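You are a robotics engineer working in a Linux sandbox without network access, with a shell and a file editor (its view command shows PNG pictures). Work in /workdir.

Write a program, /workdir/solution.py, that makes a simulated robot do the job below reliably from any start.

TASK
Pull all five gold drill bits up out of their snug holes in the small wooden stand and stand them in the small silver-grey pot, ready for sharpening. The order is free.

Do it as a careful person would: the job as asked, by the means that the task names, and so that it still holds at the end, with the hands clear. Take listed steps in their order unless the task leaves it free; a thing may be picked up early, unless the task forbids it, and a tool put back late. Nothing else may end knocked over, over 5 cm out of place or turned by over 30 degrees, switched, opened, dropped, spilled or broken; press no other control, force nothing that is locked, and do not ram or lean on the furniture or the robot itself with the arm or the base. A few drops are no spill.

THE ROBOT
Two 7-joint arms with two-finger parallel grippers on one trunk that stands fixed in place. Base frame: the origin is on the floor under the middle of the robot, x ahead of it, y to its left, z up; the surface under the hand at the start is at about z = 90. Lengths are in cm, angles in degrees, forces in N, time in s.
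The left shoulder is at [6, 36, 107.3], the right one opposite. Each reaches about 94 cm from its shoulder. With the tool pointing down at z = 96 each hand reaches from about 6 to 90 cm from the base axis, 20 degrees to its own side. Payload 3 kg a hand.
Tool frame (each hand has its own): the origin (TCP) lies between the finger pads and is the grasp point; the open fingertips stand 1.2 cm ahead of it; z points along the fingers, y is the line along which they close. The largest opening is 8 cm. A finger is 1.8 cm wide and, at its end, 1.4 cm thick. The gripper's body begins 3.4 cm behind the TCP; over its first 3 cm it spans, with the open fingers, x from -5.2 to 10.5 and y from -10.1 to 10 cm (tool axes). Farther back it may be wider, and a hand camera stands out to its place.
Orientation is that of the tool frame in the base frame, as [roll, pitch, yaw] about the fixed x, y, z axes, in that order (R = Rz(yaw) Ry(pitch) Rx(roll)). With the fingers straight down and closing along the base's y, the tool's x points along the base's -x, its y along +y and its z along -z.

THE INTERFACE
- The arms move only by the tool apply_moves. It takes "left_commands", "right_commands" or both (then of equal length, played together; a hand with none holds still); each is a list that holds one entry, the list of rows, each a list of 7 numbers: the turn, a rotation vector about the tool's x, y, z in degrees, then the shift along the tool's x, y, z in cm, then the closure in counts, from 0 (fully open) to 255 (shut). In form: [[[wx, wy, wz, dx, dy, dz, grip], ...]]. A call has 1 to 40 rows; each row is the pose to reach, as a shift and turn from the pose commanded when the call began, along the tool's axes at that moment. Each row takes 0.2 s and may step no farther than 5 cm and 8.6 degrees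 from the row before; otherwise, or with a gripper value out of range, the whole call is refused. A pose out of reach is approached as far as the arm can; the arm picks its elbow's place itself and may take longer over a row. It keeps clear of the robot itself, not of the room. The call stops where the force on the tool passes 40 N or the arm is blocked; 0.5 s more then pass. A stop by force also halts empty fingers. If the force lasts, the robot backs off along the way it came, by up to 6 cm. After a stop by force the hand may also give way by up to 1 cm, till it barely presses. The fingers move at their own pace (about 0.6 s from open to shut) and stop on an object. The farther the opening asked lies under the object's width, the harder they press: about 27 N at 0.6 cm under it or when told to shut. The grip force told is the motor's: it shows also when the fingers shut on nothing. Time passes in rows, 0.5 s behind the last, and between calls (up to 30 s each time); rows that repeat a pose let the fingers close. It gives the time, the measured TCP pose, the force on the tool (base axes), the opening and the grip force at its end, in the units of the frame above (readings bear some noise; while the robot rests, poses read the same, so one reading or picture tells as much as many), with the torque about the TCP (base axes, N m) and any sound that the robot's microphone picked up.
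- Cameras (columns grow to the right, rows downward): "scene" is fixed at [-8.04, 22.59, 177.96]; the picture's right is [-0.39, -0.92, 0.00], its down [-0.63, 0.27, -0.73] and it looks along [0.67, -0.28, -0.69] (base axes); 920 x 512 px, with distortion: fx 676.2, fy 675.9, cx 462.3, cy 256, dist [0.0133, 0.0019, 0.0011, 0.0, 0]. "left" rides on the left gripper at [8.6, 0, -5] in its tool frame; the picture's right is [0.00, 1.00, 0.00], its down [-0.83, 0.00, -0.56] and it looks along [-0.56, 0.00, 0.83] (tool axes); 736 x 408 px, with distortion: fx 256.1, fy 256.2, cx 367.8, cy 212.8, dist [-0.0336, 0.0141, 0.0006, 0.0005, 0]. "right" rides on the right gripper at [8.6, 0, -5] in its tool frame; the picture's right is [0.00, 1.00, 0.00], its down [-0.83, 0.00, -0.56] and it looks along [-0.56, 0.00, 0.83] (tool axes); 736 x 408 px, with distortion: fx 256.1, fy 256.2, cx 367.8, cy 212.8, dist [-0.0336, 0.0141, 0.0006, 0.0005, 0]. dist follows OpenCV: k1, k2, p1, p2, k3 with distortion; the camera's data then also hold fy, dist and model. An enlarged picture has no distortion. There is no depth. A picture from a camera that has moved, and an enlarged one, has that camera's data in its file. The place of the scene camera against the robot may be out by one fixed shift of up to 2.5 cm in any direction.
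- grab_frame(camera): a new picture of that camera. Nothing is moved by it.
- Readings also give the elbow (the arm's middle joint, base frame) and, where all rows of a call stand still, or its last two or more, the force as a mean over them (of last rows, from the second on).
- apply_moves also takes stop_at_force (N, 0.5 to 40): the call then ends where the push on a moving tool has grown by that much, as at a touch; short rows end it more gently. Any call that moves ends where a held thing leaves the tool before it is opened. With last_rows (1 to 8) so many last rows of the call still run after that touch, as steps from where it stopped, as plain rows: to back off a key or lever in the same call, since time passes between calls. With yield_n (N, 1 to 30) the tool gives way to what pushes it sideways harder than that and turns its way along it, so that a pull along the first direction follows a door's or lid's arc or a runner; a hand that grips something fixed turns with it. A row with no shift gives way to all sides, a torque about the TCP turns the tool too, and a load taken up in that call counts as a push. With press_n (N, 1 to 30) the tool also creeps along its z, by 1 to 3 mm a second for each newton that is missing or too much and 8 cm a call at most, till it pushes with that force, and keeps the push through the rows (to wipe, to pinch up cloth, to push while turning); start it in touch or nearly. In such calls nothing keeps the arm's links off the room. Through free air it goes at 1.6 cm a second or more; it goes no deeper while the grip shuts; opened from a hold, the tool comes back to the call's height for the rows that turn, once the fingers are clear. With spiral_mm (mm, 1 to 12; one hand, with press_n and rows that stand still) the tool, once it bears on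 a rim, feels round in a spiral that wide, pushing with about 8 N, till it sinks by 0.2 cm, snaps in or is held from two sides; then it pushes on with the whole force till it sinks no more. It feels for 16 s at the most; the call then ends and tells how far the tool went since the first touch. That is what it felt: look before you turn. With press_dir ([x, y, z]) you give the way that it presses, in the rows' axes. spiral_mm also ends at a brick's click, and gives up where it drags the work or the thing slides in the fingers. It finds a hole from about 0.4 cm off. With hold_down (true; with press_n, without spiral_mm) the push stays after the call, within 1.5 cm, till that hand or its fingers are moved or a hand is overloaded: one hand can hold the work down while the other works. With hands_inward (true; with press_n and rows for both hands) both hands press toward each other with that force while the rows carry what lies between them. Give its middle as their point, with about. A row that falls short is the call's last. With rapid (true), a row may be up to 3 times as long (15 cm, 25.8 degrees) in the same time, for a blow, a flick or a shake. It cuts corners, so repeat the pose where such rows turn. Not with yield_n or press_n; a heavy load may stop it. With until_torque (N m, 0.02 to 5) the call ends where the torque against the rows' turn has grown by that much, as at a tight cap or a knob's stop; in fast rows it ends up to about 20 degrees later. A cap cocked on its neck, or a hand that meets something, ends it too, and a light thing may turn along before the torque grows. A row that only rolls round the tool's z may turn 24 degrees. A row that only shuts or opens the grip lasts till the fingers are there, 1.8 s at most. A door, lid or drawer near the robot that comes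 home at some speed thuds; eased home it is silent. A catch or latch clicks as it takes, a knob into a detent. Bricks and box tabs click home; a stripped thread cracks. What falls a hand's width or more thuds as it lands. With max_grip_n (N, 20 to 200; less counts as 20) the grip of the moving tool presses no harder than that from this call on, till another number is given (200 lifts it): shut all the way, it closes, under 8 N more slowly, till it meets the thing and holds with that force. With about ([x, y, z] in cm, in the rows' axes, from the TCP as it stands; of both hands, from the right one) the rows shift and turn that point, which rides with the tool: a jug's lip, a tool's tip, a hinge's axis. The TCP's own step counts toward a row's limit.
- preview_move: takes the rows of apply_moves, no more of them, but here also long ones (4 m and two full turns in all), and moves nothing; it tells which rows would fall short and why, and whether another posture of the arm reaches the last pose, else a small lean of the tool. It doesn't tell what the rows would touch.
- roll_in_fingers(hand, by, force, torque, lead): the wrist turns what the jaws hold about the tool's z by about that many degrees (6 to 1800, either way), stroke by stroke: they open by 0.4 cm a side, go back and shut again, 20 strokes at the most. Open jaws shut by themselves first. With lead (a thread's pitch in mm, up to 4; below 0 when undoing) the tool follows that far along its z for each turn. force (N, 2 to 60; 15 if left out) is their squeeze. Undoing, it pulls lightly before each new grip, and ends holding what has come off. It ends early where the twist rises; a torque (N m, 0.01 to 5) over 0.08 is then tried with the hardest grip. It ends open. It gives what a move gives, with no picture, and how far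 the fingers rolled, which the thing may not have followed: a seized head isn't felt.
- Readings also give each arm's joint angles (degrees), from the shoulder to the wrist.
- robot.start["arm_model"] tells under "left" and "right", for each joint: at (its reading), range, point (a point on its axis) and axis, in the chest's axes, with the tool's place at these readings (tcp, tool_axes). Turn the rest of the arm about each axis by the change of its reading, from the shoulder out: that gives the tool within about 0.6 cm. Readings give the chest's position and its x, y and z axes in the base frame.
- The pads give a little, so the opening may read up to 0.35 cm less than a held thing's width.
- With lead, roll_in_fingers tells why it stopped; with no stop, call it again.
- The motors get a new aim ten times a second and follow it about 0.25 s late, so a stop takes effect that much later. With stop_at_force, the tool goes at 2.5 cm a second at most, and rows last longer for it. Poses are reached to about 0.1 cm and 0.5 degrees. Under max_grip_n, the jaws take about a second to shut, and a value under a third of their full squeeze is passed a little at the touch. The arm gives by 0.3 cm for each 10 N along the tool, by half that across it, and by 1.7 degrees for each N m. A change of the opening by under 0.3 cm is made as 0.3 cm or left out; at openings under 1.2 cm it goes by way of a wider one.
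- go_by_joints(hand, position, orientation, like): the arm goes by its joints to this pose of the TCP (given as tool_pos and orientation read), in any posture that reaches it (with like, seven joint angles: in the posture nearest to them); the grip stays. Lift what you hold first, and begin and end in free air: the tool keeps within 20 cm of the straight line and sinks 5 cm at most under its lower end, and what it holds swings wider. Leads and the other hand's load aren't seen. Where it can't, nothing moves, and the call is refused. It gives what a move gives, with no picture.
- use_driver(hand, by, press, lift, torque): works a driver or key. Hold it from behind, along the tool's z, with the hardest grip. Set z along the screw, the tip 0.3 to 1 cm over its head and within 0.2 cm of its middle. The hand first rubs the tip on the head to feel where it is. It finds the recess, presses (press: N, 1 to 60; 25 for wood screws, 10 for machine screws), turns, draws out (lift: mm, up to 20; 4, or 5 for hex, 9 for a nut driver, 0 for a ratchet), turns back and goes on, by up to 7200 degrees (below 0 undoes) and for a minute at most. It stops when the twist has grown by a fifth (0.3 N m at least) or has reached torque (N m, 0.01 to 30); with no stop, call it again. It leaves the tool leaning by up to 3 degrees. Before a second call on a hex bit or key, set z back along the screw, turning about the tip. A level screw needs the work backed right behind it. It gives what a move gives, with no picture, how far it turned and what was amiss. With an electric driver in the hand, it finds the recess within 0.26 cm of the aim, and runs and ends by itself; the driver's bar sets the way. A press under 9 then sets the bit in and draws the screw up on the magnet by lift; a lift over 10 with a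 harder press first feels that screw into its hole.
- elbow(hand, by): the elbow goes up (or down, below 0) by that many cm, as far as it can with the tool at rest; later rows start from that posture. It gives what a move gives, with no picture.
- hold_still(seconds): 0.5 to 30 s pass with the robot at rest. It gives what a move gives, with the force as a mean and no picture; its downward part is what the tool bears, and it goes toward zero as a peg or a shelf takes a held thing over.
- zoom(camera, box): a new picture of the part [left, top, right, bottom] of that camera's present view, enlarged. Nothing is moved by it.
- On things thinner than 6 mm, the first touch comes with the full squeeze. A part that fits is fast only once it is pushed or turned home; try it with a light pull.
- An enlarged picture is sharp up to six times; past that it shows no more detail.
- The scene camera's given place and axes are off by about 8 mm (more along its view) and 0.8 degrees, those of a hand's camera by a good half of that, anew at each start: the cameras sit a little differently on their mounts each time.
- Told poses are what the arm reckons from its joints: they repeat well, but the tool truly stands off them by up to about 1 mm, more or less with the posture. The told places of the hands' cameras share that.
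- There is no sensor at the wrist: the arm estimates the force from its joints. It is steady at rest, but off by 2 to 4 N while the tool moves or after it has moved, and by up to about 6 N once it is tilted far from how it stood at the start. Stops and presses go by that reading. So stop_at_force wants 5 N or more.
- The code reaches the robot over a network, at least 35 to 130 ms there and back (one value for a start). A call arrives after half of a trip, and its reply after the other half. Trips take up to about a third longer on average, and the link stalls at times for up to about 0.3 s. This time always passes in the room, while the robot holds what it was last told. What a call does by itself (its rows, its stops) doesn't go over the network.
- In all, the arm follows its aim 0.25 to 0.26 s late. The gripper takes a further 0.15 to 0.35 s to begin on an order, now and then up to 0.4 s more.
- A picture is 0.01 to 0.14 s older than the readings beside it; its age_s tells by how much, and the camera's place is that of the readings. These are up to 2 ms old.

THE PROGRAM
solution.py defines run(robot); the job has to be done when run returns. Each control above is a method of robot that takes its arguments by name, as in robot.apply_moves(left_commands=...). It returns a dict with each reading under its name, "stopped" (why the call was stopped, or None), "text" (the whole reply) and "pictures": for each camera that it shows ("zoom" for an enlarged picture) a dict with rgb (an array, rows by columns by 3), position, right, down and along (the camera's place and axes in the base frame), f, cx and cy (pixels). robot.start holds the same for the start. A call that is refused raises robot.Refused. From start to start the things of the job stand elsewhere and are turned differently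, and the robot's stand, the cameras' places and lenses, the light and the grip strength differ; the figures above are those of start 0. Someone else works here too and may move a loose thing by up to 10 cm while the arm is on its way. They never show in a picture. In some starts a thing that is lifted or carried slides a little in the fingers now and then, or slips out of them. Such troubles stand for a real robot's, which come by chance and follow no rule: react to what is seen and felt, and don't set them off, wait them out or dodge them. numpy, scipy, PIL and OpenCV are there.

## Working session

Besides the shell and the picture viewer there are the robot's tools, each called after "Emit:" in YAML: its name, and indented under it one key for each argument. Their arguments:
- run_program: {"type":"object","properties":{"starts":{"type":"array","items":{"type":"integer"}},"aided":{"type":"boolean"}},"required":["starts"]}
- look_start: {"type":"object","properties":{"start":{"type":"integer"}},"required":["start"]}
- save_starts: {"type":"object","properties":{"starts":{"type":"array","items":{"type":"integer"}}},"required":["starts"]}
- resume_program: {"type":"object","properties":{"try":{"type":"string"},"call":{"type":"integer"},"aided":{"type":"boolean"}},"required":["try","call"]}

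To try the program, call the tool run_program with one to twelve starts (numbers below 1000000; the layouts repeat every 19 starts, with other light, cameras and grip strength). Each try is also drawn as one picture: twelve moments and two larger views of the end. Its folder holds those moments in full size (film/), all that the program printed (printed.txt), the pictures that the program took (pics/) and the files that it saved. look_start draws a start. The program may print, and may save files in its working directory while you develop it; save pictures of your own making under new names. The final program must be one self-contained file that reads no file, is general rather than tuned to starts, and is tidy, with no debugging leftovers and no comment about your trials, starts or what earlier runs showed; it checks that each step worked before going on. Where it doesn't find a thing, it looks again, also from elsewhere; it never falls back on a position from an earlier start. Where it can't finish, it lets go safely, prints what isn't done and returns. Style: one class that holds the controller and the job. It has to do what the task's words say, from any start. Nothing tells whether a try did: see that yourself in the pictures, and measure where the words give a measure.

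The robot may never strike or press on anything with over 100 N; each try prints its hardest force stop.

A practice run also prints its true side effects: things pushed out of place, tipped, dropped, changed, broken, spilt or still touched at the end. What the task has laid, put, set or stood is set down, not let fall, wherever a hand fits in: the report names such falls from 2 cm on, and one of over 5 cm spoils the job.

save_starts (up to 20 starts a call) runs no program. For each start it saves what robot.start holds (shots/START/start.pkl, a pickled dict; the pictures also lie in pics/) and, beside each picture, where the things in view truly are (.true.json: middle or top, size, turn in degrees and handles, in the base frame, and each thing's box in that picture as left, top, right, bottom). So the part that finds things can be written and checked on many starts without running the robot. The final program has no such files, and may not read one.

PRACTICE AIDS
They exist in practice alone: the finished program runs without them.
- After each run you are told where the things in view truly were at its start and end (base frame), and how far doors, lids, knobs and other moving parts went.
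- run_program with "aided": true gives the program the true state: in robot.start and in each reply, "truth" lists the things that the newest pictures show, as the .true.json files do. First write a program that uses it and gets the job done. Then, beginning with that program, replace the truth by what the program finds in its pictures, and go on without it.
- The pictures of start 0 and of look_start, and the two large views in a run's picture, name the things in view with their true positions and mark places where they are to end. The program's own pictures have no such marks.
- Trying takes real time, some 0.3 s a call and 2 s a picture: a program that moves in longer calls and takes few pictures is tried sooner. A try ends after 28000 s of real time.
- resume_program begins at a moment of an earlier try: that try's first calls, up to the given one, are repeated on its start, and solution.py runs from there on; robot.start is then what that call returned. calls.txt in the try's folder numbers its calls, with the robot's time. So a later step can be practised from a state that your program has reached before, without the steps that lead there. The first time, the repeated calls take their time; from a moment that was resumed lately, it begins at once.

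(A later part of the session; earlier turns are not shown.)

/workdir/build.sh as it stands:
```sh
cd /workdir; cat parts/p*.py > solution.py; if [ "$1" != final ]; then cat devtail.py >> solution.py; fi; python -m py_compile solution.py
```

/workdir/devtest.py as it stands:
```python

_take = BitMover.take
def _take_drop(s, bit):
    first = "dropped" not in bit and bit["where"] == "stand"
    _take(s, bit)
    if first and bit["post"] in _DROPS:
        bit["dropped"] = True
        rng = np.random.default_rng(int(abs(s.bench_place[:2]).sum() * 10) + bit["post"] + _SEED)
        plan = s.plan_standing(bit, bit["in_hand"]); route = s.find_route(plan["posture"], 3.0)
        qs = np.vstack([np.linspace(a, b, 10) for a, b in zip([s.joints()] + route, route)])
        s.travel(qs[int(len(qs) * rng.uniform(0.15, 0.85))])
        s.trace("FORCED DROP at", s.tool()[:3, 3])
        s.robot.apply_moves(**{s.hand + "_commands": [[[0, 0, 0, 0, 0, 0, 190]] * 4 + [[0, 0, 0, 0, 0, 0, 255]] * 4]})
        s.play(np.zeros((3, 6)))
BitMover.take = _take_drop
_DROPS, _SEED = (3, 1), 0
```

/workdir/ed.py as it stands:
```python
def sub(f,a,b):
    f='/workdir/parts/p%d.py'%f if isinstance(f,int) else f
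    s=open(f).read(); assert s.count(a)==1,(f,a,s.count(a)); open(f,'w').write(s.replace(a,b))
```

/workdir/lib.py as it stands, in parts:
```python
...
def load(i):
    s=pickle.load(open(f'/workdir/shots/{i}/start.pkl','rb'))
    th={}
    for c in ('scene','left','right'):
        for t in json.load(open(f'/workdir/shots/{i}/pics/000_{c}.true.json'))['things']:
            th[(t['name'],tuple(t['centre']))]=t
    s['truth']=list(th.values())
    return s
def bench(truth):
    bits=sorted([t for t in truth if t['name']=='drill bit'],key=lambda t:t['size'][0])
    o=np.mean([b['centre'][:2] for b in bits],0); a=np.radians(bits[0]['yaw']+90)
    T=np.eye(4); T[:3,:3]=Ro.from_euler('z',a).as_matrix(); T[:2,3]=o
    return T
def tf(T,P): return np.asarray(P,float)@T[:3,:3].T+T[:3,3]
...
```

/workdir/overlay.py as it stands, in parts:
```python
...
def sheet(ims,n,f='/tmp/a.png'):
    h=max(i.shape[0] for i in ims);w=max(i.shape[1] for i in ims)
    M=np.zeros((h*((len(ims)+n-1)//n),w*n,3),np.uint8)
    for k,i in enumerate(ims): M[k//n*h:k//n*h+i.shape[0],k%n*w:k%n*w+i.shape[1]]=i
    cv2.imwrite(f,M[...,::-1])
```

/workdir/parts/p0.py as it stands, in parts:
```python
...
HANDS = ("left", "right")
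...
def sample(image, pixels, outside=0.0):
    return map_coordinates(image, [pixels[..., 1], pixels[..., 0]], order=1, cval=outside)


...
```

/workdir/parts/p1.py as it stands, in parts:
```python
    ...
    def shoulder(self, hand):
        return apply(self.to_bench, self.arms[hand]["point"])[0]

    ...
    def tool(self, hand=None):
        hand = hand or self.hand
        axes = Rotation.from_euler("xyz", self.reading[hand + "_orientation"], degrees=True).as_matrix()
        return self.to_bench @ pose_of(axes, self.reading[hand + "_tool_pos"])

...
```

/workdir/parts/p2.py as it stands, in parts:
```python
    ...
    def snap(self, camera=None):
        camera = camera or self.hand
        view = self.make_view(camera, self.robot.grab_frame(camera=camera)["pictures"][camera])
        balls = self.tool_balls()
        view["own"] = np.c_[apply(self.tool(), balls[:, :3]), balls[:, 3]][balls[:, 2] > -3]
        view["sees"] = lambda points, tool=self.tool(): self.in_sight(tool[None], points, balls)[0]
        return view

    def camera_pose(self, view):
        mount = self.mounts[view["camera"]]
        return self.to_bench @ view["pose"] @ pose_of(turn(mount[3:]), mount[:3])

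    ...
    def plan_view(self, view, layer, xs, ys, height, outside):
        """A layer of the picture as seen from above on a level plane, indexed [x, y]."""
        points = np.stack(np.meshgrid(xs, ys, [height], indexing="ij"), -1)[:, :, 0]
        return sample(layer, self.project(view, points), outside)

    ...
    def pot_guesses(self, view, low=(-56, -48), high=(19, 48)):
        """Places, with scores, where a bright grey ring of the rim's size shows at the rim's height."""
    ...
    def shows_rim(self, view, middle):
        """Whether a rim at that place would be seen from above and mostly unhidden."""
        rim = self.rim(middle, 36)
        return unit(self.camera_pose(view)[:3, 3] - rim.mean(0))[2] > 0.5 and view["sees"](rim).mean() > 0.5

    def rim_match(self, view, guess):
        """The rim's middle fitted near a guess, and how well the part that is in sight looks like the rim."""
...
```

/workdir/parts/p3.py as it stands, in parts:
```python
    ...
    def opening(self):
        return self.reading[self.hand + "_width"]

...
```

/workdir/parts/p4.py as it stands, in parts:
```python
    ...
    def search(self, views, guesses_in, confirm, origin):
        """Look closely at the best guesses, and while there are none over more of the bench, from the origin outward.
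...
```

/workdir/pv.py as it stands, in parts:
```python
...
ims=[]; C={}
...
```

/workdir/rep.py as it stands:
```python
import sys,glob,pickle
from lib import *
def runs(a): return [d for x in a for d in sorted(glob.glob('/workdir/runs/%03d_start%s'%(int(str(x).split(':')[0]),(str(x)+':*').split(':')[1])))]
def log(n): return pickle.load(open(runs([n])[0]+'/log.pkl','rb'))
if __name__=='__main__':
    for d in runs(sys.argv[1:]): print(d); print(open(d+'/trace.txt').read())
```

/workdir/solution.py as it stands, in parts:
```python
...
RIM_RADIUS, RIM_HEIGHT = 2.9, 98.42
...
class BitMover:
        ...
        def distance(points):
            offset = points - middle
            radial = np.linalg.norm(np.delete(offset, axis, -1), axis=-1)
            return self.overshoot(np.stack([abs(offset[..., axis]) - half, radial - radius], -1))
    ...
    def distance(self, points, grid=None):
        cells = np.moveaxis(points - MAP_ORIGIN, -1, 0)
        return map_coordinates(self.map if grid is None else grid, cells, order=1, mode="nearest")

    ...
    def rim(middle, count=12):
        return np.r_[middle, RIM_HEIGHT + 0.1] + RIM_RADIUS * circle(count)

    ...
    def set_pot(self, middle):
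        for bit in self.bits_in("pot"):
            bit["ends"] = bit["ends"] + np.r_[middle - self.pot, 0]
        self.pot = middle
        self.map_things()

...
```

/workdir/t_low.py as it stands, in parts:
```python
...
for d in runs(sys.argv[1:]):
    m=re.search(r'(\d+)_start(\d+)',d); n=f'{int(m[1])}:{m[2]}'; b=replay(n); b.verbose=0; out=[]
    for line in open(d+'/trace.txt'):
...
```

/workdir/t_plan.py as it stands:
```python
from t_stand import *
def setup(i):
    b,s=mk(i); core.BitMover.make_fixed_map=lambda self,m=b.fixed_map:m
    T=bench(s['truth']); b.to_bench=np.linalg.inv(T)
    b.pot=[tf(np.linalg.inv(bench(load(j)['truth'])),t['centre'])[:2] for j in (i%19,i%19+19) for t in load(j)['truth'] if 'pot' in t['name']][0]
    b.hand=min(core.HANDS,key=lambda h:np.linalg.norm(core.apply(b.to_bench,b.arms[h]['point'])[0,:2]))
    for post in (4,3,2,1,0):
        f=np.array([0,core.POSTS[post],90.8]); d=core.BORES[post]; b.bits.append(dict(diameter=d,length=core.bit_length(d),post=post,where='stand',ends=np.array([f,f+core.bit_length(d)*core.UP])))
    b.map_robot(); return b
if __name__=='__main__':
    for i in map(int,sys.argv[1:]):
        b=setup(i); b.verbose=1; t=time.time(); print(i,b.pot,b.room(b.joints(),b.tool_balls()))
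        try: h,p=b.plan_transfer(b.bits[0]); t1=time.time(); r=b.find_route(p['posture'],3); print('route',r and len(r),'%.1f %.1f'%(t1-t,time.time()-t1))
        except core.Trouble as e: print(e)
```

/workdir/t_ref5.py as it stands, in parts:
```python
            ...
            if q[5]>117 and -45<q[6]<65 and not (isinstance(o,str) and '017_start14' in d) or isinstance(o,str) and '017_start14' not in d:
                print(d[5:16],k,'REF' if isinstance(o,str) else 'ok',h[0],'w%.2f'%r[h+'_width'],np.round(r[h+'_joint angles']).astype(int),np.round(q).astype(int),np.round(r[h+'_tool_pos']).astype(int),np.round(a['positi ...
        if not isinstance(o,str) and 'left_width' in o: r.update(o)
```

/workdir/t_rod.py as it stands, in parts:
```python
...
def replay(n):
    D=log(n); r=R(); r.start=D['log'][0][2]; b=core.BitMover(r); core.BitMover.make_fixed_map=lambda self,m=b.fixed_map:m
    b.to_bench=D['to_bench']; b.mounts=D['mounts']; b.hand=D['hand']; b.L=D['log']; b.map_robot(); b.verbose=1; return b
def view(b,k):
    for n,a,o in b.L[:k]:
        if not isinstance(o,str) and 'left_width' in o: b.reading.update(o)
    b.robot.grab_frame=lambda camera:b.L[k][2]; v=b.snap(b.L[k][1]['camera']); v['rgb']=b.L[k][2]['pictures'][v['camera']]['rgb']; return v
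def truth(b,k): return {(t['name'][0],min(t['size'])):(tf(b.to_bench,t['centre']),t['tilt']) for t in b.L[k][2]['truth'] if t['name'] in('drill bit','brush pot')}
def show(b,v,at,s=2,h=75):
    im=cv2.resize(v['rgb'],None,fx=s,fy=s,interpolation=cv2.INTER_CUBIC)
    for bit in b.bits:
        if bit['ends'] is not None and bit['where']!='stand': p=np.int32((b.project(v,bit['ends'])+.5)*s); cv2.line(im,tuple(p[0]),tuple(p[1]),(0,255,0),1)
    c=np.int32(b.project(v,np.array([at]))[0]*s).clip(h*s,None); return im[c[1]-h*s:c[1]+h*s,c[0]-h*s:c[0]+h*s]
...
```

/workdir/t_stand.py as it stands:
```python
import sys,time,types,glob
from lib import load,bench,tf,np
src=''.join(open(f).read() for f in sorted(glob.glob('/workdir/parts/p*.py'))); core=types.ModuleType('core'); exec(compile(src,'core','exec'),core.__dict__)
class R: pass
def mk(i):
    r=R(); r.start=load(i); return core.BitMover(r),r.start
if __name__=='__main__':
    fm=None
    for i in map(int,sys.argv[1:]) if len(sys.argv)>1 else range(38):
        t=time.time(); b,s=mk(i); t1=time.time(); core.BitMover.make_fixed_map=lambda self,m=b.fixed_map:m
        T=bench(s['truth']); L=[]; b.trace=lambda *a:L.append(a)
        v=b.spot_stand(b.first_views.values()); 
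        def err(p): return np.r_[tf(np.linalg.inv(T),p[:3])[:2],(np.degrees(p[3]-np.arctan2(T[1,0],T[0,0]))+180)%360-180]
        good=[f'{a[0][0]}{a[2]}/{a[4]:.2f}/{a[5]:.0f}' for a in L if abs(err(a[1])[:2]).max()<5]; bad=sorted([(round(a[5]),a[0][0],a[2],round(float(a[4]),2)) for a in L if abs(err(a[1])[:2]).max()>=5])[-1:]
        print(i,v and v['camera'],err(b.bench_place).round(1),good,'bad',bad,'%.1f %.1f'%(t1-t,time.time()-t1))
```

```bash
cd /workdir; cat pv.py; python - <<'E'
from t_rod import *
b=replay('19:33'); b.pot=np.array([-24.3,17.6]); ims=[]
for k in (15,86,130,132,150,152,159,161,196):
    v=view(b,k); ims.append(show(b,v,np.r_[b.pot,98.4],s=3,h=55))
sheet(ims,5)
for k in range(181,188):
    n,a,o=b.L[k]; print(k,n,o if isinstance(o,str) else [o.get('right_'+x) for x in('tool_pos','force','joint angles','elbow')],o if isinstance(o,str) else o['stopped'])
E
```

```text
# python pv.py N:start:k ...  -> sheet of the pictures
import sys
from rep import *
from overlay import sheet
ims=[]; C={}
for a in sys.argv[1:]:
    n,s,k=a.split(':'); key=n+':'+s
    if key not in C: C[key]=log(key)['log']
    p=list(C[key][int(k)][2]['pictures'].values())[0]; im=cv2.resize(np.ascontiguousarray(p['rgb']),(644,357),interpolation=cv2.INTER_AREA)
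    cv2.putText(im,a,(5,15),0,.5,(0,255,0)); ims.append(im)
sheet(ims,2)
181 go_by_joints [[58.81, -67.85, 121.99], [0.7, 0.6, 0.4], [-26.4, 5.2, -18.0, 98.2, 47.9, 77.8, 37.1], [14.5, -43.01, 138.09]] None
182 grab_frame [None, None, None, None] None
183 apply_moves [[58.62, -65.9, 124.24], [0.3, -0.5, -0.2], [-25.3, 2.1, -17.3, 99.1, 46.7, 77.7, 39.9], [13.09, -42.11, 138.61]] None
184 apply_moves [[60.75, -65.94, 126.37], [1.6, -1.5, 1.6], [-25.0, 5.4, -16.9, 92.5, 47.1, 79.8, 42.8], [14.8, -42.83, 138.02]] None
185 apply_moves [[60.64, -66.16, 127.45], [0.2, -0.2, -1.9], [-25.2, 5.6, -17.1, 90.8, 46.8, 81.0, 44.1], [14.8, -42.9, 138.02]] stopped in row 4 (right hand): the arm was blocked; the commanded pose is now the measured one
186 apply_moves [[60.63, -66.16, 127.47], [0.3, -0.1, -1.6], [-25.3, 5.6, -17.1, 90.7, 46.9, 81.0, 44.0], [14.8, -42.9, 138.02]] stopped in row 2 (right hand): the arm was blocked; the commanded pose is now the measured one
187 go_by_joints [[53.93, -75.6, 139.82], [0.8, -0.9, 0.0], [-32.3, 3.0, -22.7, 82.4, 55.9, 81.6, 36.9], [12.08, -43.71, 138.49]] None
```

View /tmp/a.png

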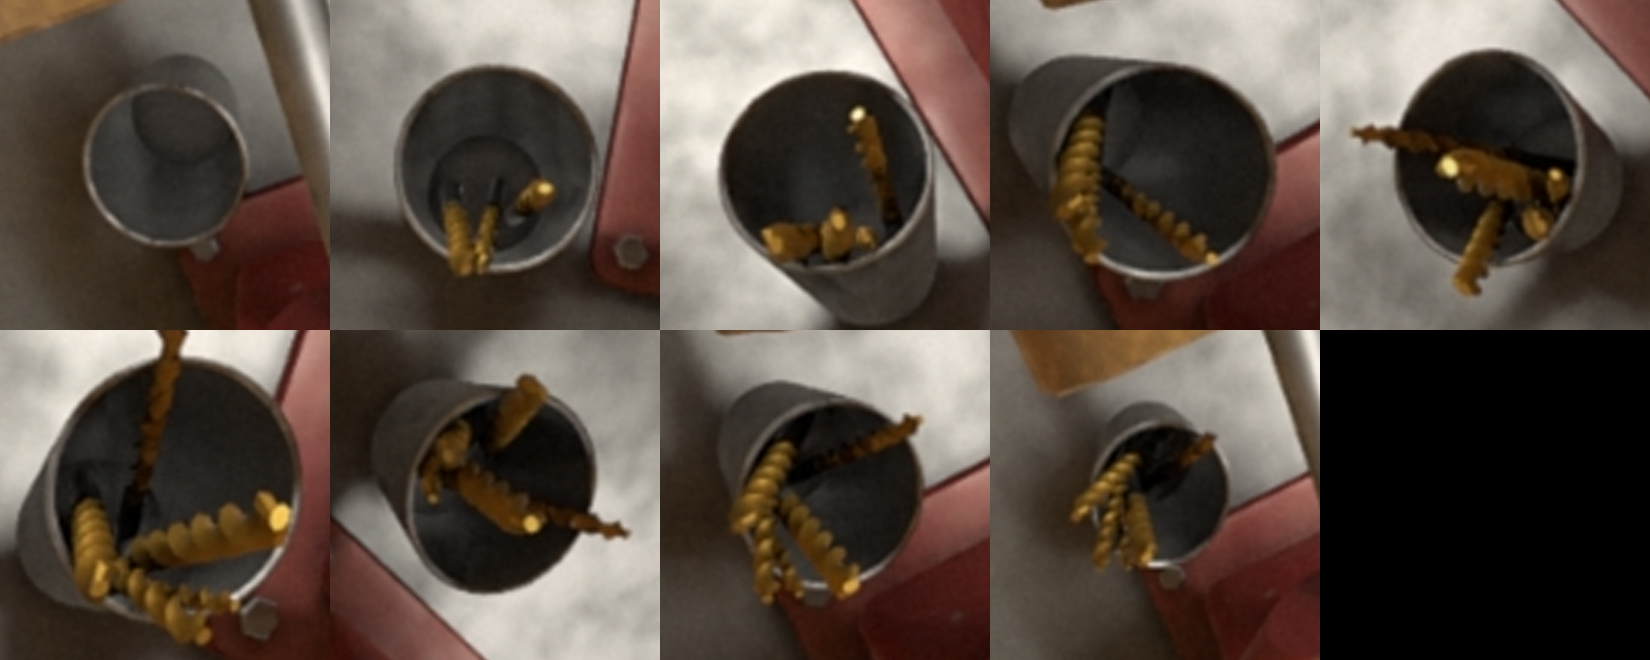

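```bash
cd /workdir; python - <<'E'
from t_rod import *
b=replay('19:33')
print([k for k in range(170,197) if b.L[k][0]=='grab_frame'])
for i in range(38):
    bb,s=mk(i); T=bench(s['truth']); bb.to_bench=T if abs(tf(T,s['truth'][0]['centre'])[0])<60 else np.linalg.inv(T)
    w=min(core.HANDS,key=lambda h:np.linalg.norm(bb.shoulder(h)[:2])); o=core.HANDS[w=='left']
    print(i,w[0],'sh',bb.shoulder(w)[:2].round(),'tool',bb.tool(w)[:3,3].round(),'| other',bb.tool(o)[:3,3].round())
E
ls runs/019_start33/film | head -20; python pv.py 19:33:176 19:33:182 19:33:153 19:33:174
```

```text
[171, 174, 176, 182, 192, 194, 196]
0 l sh [-69.  12.] tool [-29.  17. 130.] | other [ -9. -87. 118.]
1 l sh [-69.  17.] tool [-29.  13. 121.] | other [-42. -70. 118.]
2 l sh [-74. -13.] tool [-45.  -2. 127.] | other [-47. -42. 124.]
3 l sh [-74.   7.] tool [-37.   6. 123.] | other [-47. -31. 120.]
4 l sh [ 86. -57.] tool [  94. -120.  124.] | other [  54. -132.  127.]
5 r sh [87. 56.] tool [ 88. 115. 127.] | other [ 51. 144. 130.]
6 r sh [-69. -20.] tool [-31. -10. 130.] | other [-11.  31. 121.]
7 l sh [-69.  22.] tool [-26.  14. 123.] | other [-23. -79. 120.]
8 l sh [-69.  12.] tool [-29.  10. 124.] | other [ -6. -60. 117.]
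9 l sh [-74.   7.] tool [-38.   8. 126.] | other [-47. -33. 127.]
10 l sh [-70.  22.] tool [-36.  10. 130.] | other [-58. -32. 121.]
11 l sh [-69.  12.] tool [-31.   9. 125.] | other [ -6. -60. 117.]
12 r sh [-69.   2.] tool [-27.   3. 128.] | other [-100.   44.  124.]
13 l sh [-65.  27.] tool [-42.   8. 125.] | other [-60. -28. 125.]
14 r sh [-69. -20.] tool [-36. -13. 121.] | other [-23.  29. 127.]
15 r sh [80. 63.] tool [ 73. 118. 128.] | other [ 47. 133. 129.]
16 l sh [-69.  22.] tool [-17.  20. 126.] | other [-43. -67. 118.]
17 l sh [ 93. -57.] tool [  90. -118.  120.] | other [  61. -133.  130.]
18 l sh [-74.   7.] tool [-36.  12. 122.] | other [-47. -32. 124.]
19 l sh [-69.  12.] tool [-31.  14. 127.] | other [ -9. -87. 118.]
20 l sh [-69.  17.] tool [-21.  23. 128.] | other [-42. -25. 118.]
21 l sh [-74. -13.] tool [-34.   0. 129.] | other [-47. -45. 130.]
22 l sh [-74.   7.] tool [-33.  20. 130.] | other [-46. -29. 123.]
23 l sh [ 86. -57.] tool [  87. -115.  122.] | other [  52. -141.  123.]
24 r sh [87. 56.] tool [ 86. 116. 129.] | other [ 48. 130. 130.]
25 r sh [-69. -20.] tool [-35. -11. 123.] | other [-22.  31. 126.]
26 l sh [-69.  22.] tool [-22.  25. 124.] | other [-23. -78. 121.]
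27 l sh [-69.  12.] tool [-33.  15. 130.] | other [ -6. -60. 117.]
28 l sh [-74.   7.] tool [-38.  14. 121.] | other [-46. -31. 121.]
29 l sh [-70.  22.] tool [-33.  41. 122.] | other [-62. -29. 124.]
30 l sh [-69.  12.] tool [-29.  17. 126.] | other [ -6. -60. 117.]
31 r sh [-69.   2.] tool [-27.   3. 123.] | other [-102.   52.  123.]
32 l sh [-65.  27.] tool [-29.  18. 127.] | other [-58. -26. 122.]
33 r sh [-69. -20.] tool [-33.  -8. 126.] | other [-21.  31. 123.]
34 r sh [80. 63.] tool [ 80. 123. 124.] | other [ 41. 137. 124.]
35 l sh [-69.  22.] tool [-28.  13. 125.] | other [-42. -22. 127.]
36 l sh [ 93. -57.] tool [  91. -118.  122.] | other [  58. -141.  127.]
37 l sh [-74.   7.] tool [-32.  21. 127.] | other [-46. -28. 127.]
00_0s.png
01_23s.png
02_36s.png
03_59s.png
04_82s.png
05_104s.png
06_130s.png
07_174s.png
08_210s.png
09_264s.png
10_302s.png
11_389s.png
```

View /tmp/a.png

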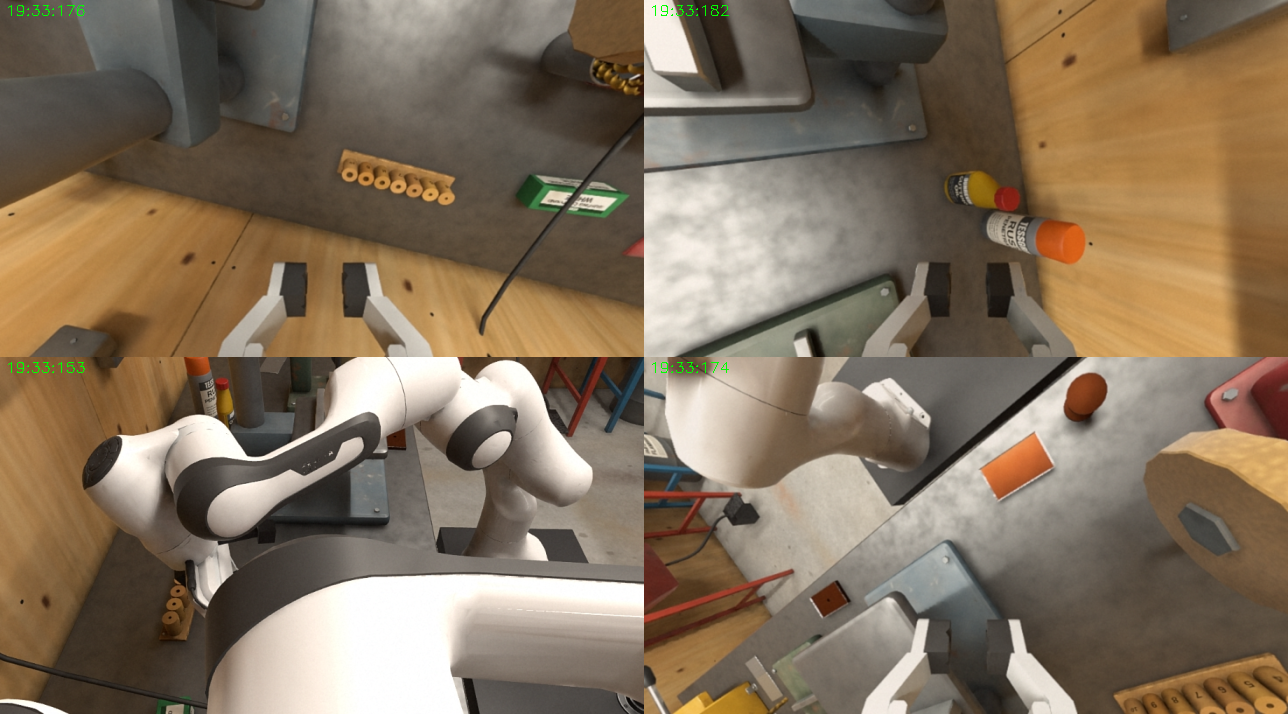

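```bash
cd /workdir; cat > mk_rimset.py <<'E'
from t_rod import *
import re,pickle
from rep import runs
out=[]
for d in runs(sys.argv[1:]):
    m=re.search(r'(\d+)_start(\d+)',d); n=f'{int(m[1])}:{m[2]}'
    try: b=replay(n)
    except Exception as e: print(n,e); continue
    T0=[t for t in b.L[0][2].get('truth',[]) if t['name']=='brush pot']
    pot=None; cnt=0
    for k,(nm,a,o) in enumerate(b.L):
        if isinstance(o,str): continue
        if 'left_width' in o: b.reading.update(o)
        for t in o.get('truth',[]):
            if t['name']=='brush pot': pot=tf(b.to_bench,t['centre'])[:2]; tilt=t.get('tilt',0)
        if nm=='grab_frame' and a['camera']==b.hand and k>12 and pot is not None and tilt<2:
            b.robot.grab_frame=lambda camera:o; v=b.snap()
            if b.shows_rim(v,pot) and np.linalg.norm(b.camera_pose(v)[:2,3]-pot)<30:
                out.append((n,k,pot,b.tool(),b.opening())); cnt+=1
    print(n,cnt,end='; ')
pickle.dump(out,open('rimset.pkl','wb')); print(len(out))
E
python mk_rimset.py 9 10 13 16 17 19; nproc; free -g | head -2
```

```text
9:1 21; 9:10 10; 9:2 8; 9:3 14; 9:4 15; 9:5 19; 9:6 21; 9:7 15; 9:8 10; 9:9 15; 10:11 3; 10:12 2; 10:13 2; 10:14 1; 10:15 1; 10:16 3; 10:17 2; 10:18 3; 13:12 14; 13:13 2; 13:14 6; 13:15 46; 13:16 30; 13:17 29; 13:18 39; 13:2 34; 13:8 60; 16:12 25; 16:14 27; 16:15 3; 17:13 20; 17:14 8; 17:15 17; 17:3 22; 17:8 33; 19:14 24; 19:31 31; 19:33 40; 19:35 23; 698
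2
               total        used        free      shared  buff/cache   available
Mem:               3           0           2           0           1           3
```

```bash
cd /workdir; cat > mk_rimcrops.py <<'E'
# plan-view crops round the true pot (light, warmth, seen) for quick tuning
from t_rod import *
import pickle
S=pickle.load(open('rimset.pkl','rb')); out=[]; cur=None
g=np.arange(-9,9.01,.06)
for n,k,pot,tool,w in S:
    if n!=cur: b=replay(n); cur=n
    v=view(b,k)
    L=b.plan_view(v,v['light'],pot[0]+g,pot[1]+g,core.RIM_HEIGHT,np.nan); W=b.plan_view(v,v['warmth'],pot[0]+g,pot[1]+g,core.RIM_HEIGHT,np.nan)
    gs=g[::10]; P=np.stack(np.meshgrid(pot[0]+gs,pot[1]+gs,[98.52],indexing='ij'),-1).reshape(-1,3); Sn=v['sees'](P).reshape(len(gs),-1)
    out.append((n,k,L.astype(np.float16),W.astype(np.float16),Sn,b.camera_pose(v)[:3,3]-np.r_[pot,98.4]))
pickle.dump(out,open('rimcrops.pkl','wb'))
E
time python mk_rimcrops.py; cat > t_rim2.py <<'E'
import pickle,numpy as np,sys
from scipy.ndimage import map_coordinates
from scipy.optimize import least_squares
C=pickle.load(open('rimcrops.pkl','rb')); R=2.9
def circle(n): a=np.arange(n)*2*np.pi/n; return np.c_[np.cos(a),np.sin(a)]
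def S(im,p,cell=.06,order=1): return map_coordinates(im,np.moveaxis((p+9)/cell,-1,0),order=order,cval=np.nan)
def fit(L,W,guess,mode):
    ways=circle(60)
    for reach in(.5,.3,.2):
        ac=guess+ways[:,None]*(R+np.linspace(-reach,reach,31))[:,None]
        i,r,o=(S(L,ac+k*ways[:,None]) for k in(-.3,0,.3))
        if mode==0: ridge=2*r-i-o
        elif mode==1: ridge=2*np.minimum(r-i,r-o)
        else: ridge=np.maximum(2*np.minimum(r-i,r-o),mode*(o-i))
        ridge=np.nan_to_num(ridge); p=ac[np.arange(60),ridge.argmax(1)]
        f=p[(ridge.max(1)>.12)&(S(W,p)<.22)]
        if len(f)<8: return guess,0
        ft=least_squares(lambda m:np.linalg.norm(f-m,axis=1)-R,guess,loss='cauchy',f_scale=.06); guess=ft.x
    return guess,(abs(ft.fun)<.11).sum()/60
def match(L,W,Sn,mid,share,kind):
    w=circle(36); seen=np.nan_to_num(S(Sn.astype(float),mid+R*w,.6,0))>.5
    if seen.mean()<.35: return 0
    P=[mid+w[seen]*(R+k) for k in(-.45,0,.45)]; i,r,o=(np.nan_to_num(S(L,p)) for p in P); g=[np.nan_to_num(S(W,p))<.22 for p in P]
    if kind==0: return ((.6*np.clip((r-i)/.25,-1,1)+.4*np.clip((r-o)/.15,-.5,1))*g[1]).mean()+.5*min(1,share/seen.mean())
    clear=g[0]&g[1]; den=max(clear.mean(),.6)
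    if kind==1: sc=.6*np.clip((r-i)/.25,-1,1)+.4*np.clip((r-o)/.15,-.5,1)
    if kind==2: sc=.6*np.clip((r-i)/.25,-1,1)+.4*np.maximum(np.clip((r-o)/.15,-.5,1),np.clip((o-r)/.3,-1,1)*(r-i>.1))
    if kind==3: sc=np.maximum(.6*np.clip((r-i)/.25,-1,1)+.4*np.clip((r-o)/.15,-.5,1),np.clip((np.minimum(r-i,o-r)-.05)/.2,-1,.8))
    return (sc*clear).mean()/den+.5*min(1,share/seen.mean()/den)
if __name__=='__main__':
  for mode,kinds in((0,(0,1,2,3)),(1,(1,3)),(.2,(1,3)),(.35,(1,3))):
    rng=np.random.default_rng(0); E=[];Pp=[];N=[]
    for n,k,L,W,Sn,cam in C:
        L=L.astype(np.float32);W=W.astype(np.float32)
        m,sh=fit(L,W,rng.normal(0,.12,2),mode); E.append(np.linalg.norm(m)); Pp.append([match(L,W,Sn,m,sh,kd) for kd in kinds])
        a=rng.uniform(0,7); g=rng.uniform(1.5,5.3)*np.array([np.cos(a),np.sin(a)]); m,sh=fit(L,W,g,mode)
        if np.linalg.norm(m-g)<.8: N.append([match(L,W,Sn,m,sh,kd) for kd in kinds])
    print('mode',mode,'err',np.percentile(E,[50,90,98,100]).round(2))
    for j,kd in enumerate(kinds): print('   kind',kd,'pos',np.percentile(np.array(Pp)[:,j],[0,.5,1,2,5,50]).round(2),'neg',np.percentile(np.array(N)[:,j],[50,90,98,99,100]).round(2))
E
time python t_rim2.py
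```

```text
mode 0 err [0.15 0.33 0.53 0.76]
   kind 0 pos [0.32 0.5  0.53 0.57 0.64 0.98] neg [0.09 0.23 0.37 0.39 0.63]
   kind 1 pos [0.31 0.51 0.53 0.65 0.74 1.09] neg [0.11 0.29 0.44 0.47 0.7 ]
   kind 2 pos [0.46 0.67 0.76 0.86 0.99 1.33] neg [0.18 0.39 0.55 0.63 1.04]
   kind 3 pos [0.39 0.61 0.64 0.75 0.88 1.23] neg [0.12 0.32 0.51 0.57 0.85]
mode 1 err [0.13 0.32 0.56 0.82]
   kind 1 pos [0.22 0.31 0.39 0.46 0.57 0.97] neg [0.03 0.16 0.28 0.3  0.46]
   kind 3 pos [0.28 0.44 0.49 0.61 0.71 1.11] neg [0.05 0.19 0.34 0.36 0.48]
mode 0.2 err [0.12 0.28 0.46 0.63]
   kind 1 pos [0.42 0.56 0.61 0.69 0.81 1.1 ] neg [0.04 0.2  0.31 0.33 0.48]
   kind 3 pos [0.49 0.67 0.73 0.82 0.96 1.26] neg [0.06 0.25 0.36 0.41 0.61]
mode 0.35 err [0.12 0.28 0.46 0.63]
   kind 1 pos [0.43 0.58 0.62 0.69 0.8  1.09] neg [0.05 0.22 0.36 0.41 0.53]
   kind 3 pos [0.5  0.68 0.74 0.8  0.95 1.25] neg [0.07 0.29 0.43 0.49 0.67]
real	0m33.909s
user	0m31.321s
sys	0m2.015s

real	0m36.808s
user	0m35.726s
sys	0m0.711s
```

```bash
cd /workdir; python - <<'E'
from ed import sub
sub(2,'''        return 0.6 * np.clip((rim - inner) / 0.25, -1, 1) + 0.4 * np.clip((rim - outer) / 0.15, -0.5, 1)
''','''        """Near 1 for a rim that is brighter than the pot's inside, and either brighter than the bench or seen against glare."""
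        plain = 0.6 * np.clip((rim - inner) / 0.25, -1, 1) + 0.4 * np.clip((rim - outer) / 0.15, -0.5, 1)
        return np.maximum(plain, np.clip((np.minimum(rim - inner, outer - rim) - 0.05) / 0.2, -1, 0.8))
''')
sub(2,"ridge = np.nan_to_num(2 * rim - inner - outer)","ridge = np.nan_to_num(np.maximum(2 * (rim - np.maximum(inner, outer)), 0.2 * (outer - inner)))")
sub(2,'''        return middle, (score * (sample(view["warmth"], rim) < 0.22)).mean() + 0.5 * min(1, share / seen.mean())''',
'''        grey = np.maximum(sample(view["warmth"], inner), sample(view["warmth"], rim)) < 0.22
        uncovered = max(grey.mean(), 0.6)
        return middle, (score * grey).mean() / uncovered + 0.5 * min(1, share / seen.mean() / uncovered)''')
sub(0,'''    (0, 19, -70, -40, 90, 111), (-45, -15, -84, -62, 90, 112),               # cans, tapper
    (-40, -26, -84, -66, 112, 130),
''','''    (-38, 19, -130, -38, 90, 200), (-45, -15, -84, -62, 90, 130),            # all that lies behind the drill press
''')
E
cat > t_rim3.py <<'E'
from t_rod import *
import re
from rep import runs
F=[];Tr=[];G=[]
for d in runs(sys.argv[1:]):
    m=re.search(r'(\d+)_start(\d+)',d); n=f'{int(m[1])}:{m[2]}'; b=replay(n); pot=None
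    for k,(nm,a,o) in enumerate(b.L):
        if isinstance(o,str): continue
        for t in o.get('truth',[]):
            if t['name']=='brush pot': pot=tf(b.to_bench,t['centre'])[:2]
    ks=[k for k,(nm,a,o) in enumerate(b.L) if nm=='grab_frame' and a['camera']==b.hand]
    for k in ks[:6]+ks[6::5]:
        v=view(b,k); gs=b.pot_guesses(v)
        for sc,g in gs:
            mid,ma=b.rim_match(v,g)
            (Tr if np.linalg.norm(mid-pot)<1.2 else F).append((round(ma,2),round(sc,2),n,k,mid.round(1),round(float(np.linalg.norm(mid-pot)),1)))
print('true',np.percentile([t[:2] for t in Tr],[1,5,20,50],axis=0).round(2).T)
print('false',np.percentile([t[:2] for t in F],[50,90,99],axis=0).round(2).T)
for f in sorted(F,key=lambda f:-f[0])[:14]: print(f)
E
time python t_rim3.py 13 17 19 9:1 9:5 9:6 9:7 9:9 9:10; cat t_park.py; python t_park.py 2>&1 | tail -30
```

```text
true [[0.   0.51 1.11 1.26]
 [0.37 0.41 0.54 0.77]]
false [[0.37 0.65 0.97]
 [0.38 0.46 0.54]]
(np.float64(1.07), np.float32(0.41), '13:8', 37, array([ -4.1, -22.7]), 30.3)
(np.float64(1.01), np.float32(0.48), '19:33', 15, array([-33.4,  24.5]), 11.4)
(np.float64(0.99), np.float32(0.42), '13:14', 261, array([-31.6,   9.7]), 10.6)
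(np.float64(0.99), np.float32(0.44), '13:15', 191, array([-39.2, -12.6]), 26.0)
(np.float64(0.99), np.float32(0.34), '17:15', 52, array([-50.2,   4.4]), 18.6)
(np.float64(0.99), np.float32(0.36), '9:7', 82, array([-31.4, -33.1]), 32.5)
(np.float64(0.98), np.float32(0.49), '9:10', 7, array([-33.9, -34.5]), 20.0)
(np.float64(0.97), np.float32(0.34), '17:15', 85, array([-48.4,   4.8]), 16.8)
(np.float32(0.95), np.float32(0.54), '19:31', 5, array([-33.9, -37.6]), 56.1)
(np.float64(0.94), np.float32(0.39), '9:7', 40, array([-31.7,  11.6]), 12.9)
(np.float64(0.92), np.float32(0.49), '13:14', 6, array([-21.3,  -3.8]), 21.5)
(np.float64(0.92), np.float32(0.55), '9:5', 83, array([-31.7, -34. ]), 27.3)
(np.float64(0.91), np.float32(0.4), '13:14', 21, array([-17.7,  44.6]), 27.9)
(np.float64(0.9), np.float32(0.41), '19:33', 4, array([-44.9,  10.6]), 21.7)
from t_plan import *
import multiprocessing as mp
def one(i):
    b=setup(i); L=[]; b.trace=lambda *a:L.append(a); R=[]
    b.travel=lambda q,m:R.append((b.find_route(q,m) or [],np.degrees(q-b.joints()).round()))
    b.park_other_arm()
    return '%d %s %.0f'%(i,b.hand[0],L[0][1])+(' park c%.1f %s n%.0f r%d'%(L[1][1],L[1][2].round(1)[:3],L[1][3],len(R[0][0])) if R else '')
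if __name__=='__main__':
    with mp.Pool(2) as p: print(' | '.join(p.map(one,range(38))))
0 l 78 | 1 l 59 | 2 l 30 park c0.3 [ 0.9 36.1 27.9] n46 r1 | 3 l 25 park c0.3 [ 0.5 27.6 30.8] n46 r1 | 4 r 45 | 5 l 42 | 6 r 26 park c0.3 [ 0.1 48.4 30.2] n46 r2 | 7 l 67 | 8 l 55 | 9 l 26 park c0.3 [ 0.5 27.6 30.8] n46 r1 | 10 l 34 | 11 l 55 | 12 r 52 | 13 l 33 | 14 r 16 park c0.3 [ 0.2 49.  23.7] n46 r1 | 15 l 42 | 16 l 57 | 17 r 36 | 18 l 25 park c0.3 [ 0.5 27.6 30.8] n46 r1 | 19 l 78 | 20 l 19 park c0.6 [-0.9 26.2 29.8] n69 r3 | 21 l 33 | 22 l 22 park c0.3 [ 0.6 26.8 32.3] n45 r1 | 23 r 42 | 24 l 40 | 25 r 18 park c0.2 [ 0.2 49.2 19.2] n46 r1 | 26 l 67 | 27 l 54 | 28 l 25 park c0.3 [ 0.5 27.6 30.8] n46 r1 | 29 l 34 | 30 l 55 | 31 r 60 | 32 l 30 park c0.2 [ 0.5 50.7 26.7] n47 r1 | 33 r 19 park c0.3 [ 0.2 49.8 14.5] n46 r1 | 34 l 47 | 35 l 16 park c0.6 [-0.7 25.9 33.7] n60 r3 | 36 r 37 | 37 l 21 park c0.4 [ 0.5 27.6 30.8] n46 r2
real	0m55.228s
user	0m50.288s
sys	0m3.590s
```

```bash
cd /workdir; python - <<'E'
from ed import sub
sub(2,"if np.linalg.norm(middle - near) < 0.8 else 0.72)]","if np.linalg.norm(middle - near) < 0.8 else 0.85)]")
sub(2,"low=(-56, -48), high=(19, 48)):","low=(-56, -36), high=(19, 44)):")
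sub(2,"xs, ys = np.arange(-55, 21, cell), np.arange(-55, 55, cell)","xs, ys = np.arange(-55, 21, cell), np.arange(-38, 55, cell)")
sub(4,'''        def guesses_in(view):
            return [(score, self.rim(middle)) for score, middle in self.pot_guesses(view) if score > 0.38]
''','''        """Find the pot and measure its place in two close views, first of all where it was before."""
        def guesses_in(view):
            return [(score, self.rim(middle)) for score, middle in self.pot_guesses(view)
                    if score > 0.45 and self.distance(np.r_[middle, 97][None], self.room_map)[0] > 1.5]
''')
sub(4,'''            if sum(matches) > 1.3:
                self.set_pot(middle)
            return sum(matches) > 1.3

        origin = np.r_[(-20, 0) if self.pot is None else self.pot, RIM_HEIGHT]
        if not self.search([*views, self.snap("scene")], guesses_in, confirm, origin):
''','''            found = sum(matches) > (1.2 if known and np.linalg.norm(middle - self.pot) < 0.8 else 1.65)
            if found:
                self.set_pot(middle)
            return found

        known = self.pot is not None
        guesses = [guess for view in (*views, self.snap("scene")) for guess in guesses_in(view)]
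        guesses += [(0.65, self.rim(self.pot))] if known else []
        if not self.search(guesses, guesses_in, confirm, np.r_[self.pot if known else (-20, 0), RIM_HEIGHT]):
''')
sub(4,'''        """Find the pot and measure its place in two close views, first of all where it was before."""''','''        """Find the pot, in these views or in new ones, and measure its place in two close views."""''')
sub(4,"def search(self, views, guesses_in, confirm, origin):","def search(self, guesses, guesses_in, confirm, origin):")
sub(4,'''        guesses = [guess for view in views for guess in guesses_in(view)]
        unseen''','''        unseen''')
sub(4,"unseen = np.mgrid[-50:17:4, -36:41:4,","unseen = np.mgrid[-50:17:4, -28:41:4,")
E
cat > t_first.py <<'E'
# first pot guess from the survey views of logged runs
from t_rod import *
import re
from rep import runs
for d in runs(sys.argv[1:]):
    m=re.search(r'(\d+)_start(\d+)',d); n=f'{int(m[1])}:{m[2]}'; b=replay(n)
    pot=[tf(b.to_bench,t['centre'])[:2] for nm,a,o in b.L if not isinstance(o,str) for t in o.get('truth',[]) if t['name']=='brush pot'][0]
    ks=[k for k,(nm,a,o) in enumerate(b.L) if nm=='grab_frame']; sc=[k for k in ks if b.L[k][1]['camera']=='scene'][0]
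    G=[(round(float(s),2),np.linalg.norm(g-pot)<2.5) for k in ks if k<=sc for s,g in b.pot_guesses(view(b,k)) if s>.45 and b.distance(np.r_[g,97][None],b.room_map)[0]>1.5]
    print(n,' '.join('%.2f%s'%(s,'*'*int(t)) for s,t in sorted(G)[::-1]),end=' | ')
E
python t_first.py 9 10 13 17 19; cat >> build.sh <<'E'
if [ "$1" = test ]; then cat devtest.py >> solution.py; fi
E
sh build.sh test
```

```text
9:1 0.86* 0.80* 0.80* 0.56 0.46 | 9:10 0.82* 0.49 | 9:2 0.82* 0.67* 0.64* 0.46 | 9:3 0.81* 0.51 0.50 0.49 0.48 0.47 0.47 0.46 | 9:4 0.90* 0.83* 0.62* | 9:5 0.89* 0.86* 0.83* 0.54 0.48 0.46 0.45 | 9:6 0.88 0.83* 0.82* 0.80* 0.50 | 9:7 0.85* 0.64 0.63* 0.51* 0.49 | 9:8 0.86* 0.85* 0.83* 0.83* 0.46 | 9:9 0.95* 0.88* 0.82* | 10:11 0.49 | 10:12 0.62* 0.60* 0.55 0.46* | 10:13 0.54 0.49* 0.46 | 10:14 0.90* 0.56* 0.46 | 10:15 0.79* 0.51 | 10:16 0.93 0.52* | 10:17 0.89* 0.89* 0.80* 0.55 0.48 | 10:18 0.89* 0.85* 0.83* 0.50* 0.47 0.47 | 13:12 0.84* 0.61* 0.55* 0.54 0.46* 0.46 0.45 | 13:13 0.45 | 13:14 0.55* 0.49 0.46* | 13:15 0.72* 0.53 0.45 | 13:16 0.92 0.58* | 13:17 0.91* 0.90* 0.81* 0.55 | 13:18 0.90* 0.84* 0.82* 0.50* | 13:2 0.86* 0.84* 0.84* 0.82* 0.51 0.47 0.47 | 13:8 0.83* 0.83* 0.83* 0.81* 0.47 0.46 0.46 | 17:13 0.50 | 17:14 0.73* 0.70* 0.68* 0.52 0.48 0.46 0.46 | 17:15 0.77* 0.49 0.47 | 17:3 0.84* 0.76* 0.50 0.45 | 17:8 0.84* 0.84* 0.84* 0.81* 0.54 0.46 0.45 | 19:14 0.91* 0.70* 0.69* 0.65 0.53 | 19:31 0.64* 0.59* 0.53 0.52 0.51 0.47 0.46 | 19:33 0.85* 0.62* 0.56 0.50 | 19:35 0.87* 0.48 | 
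```

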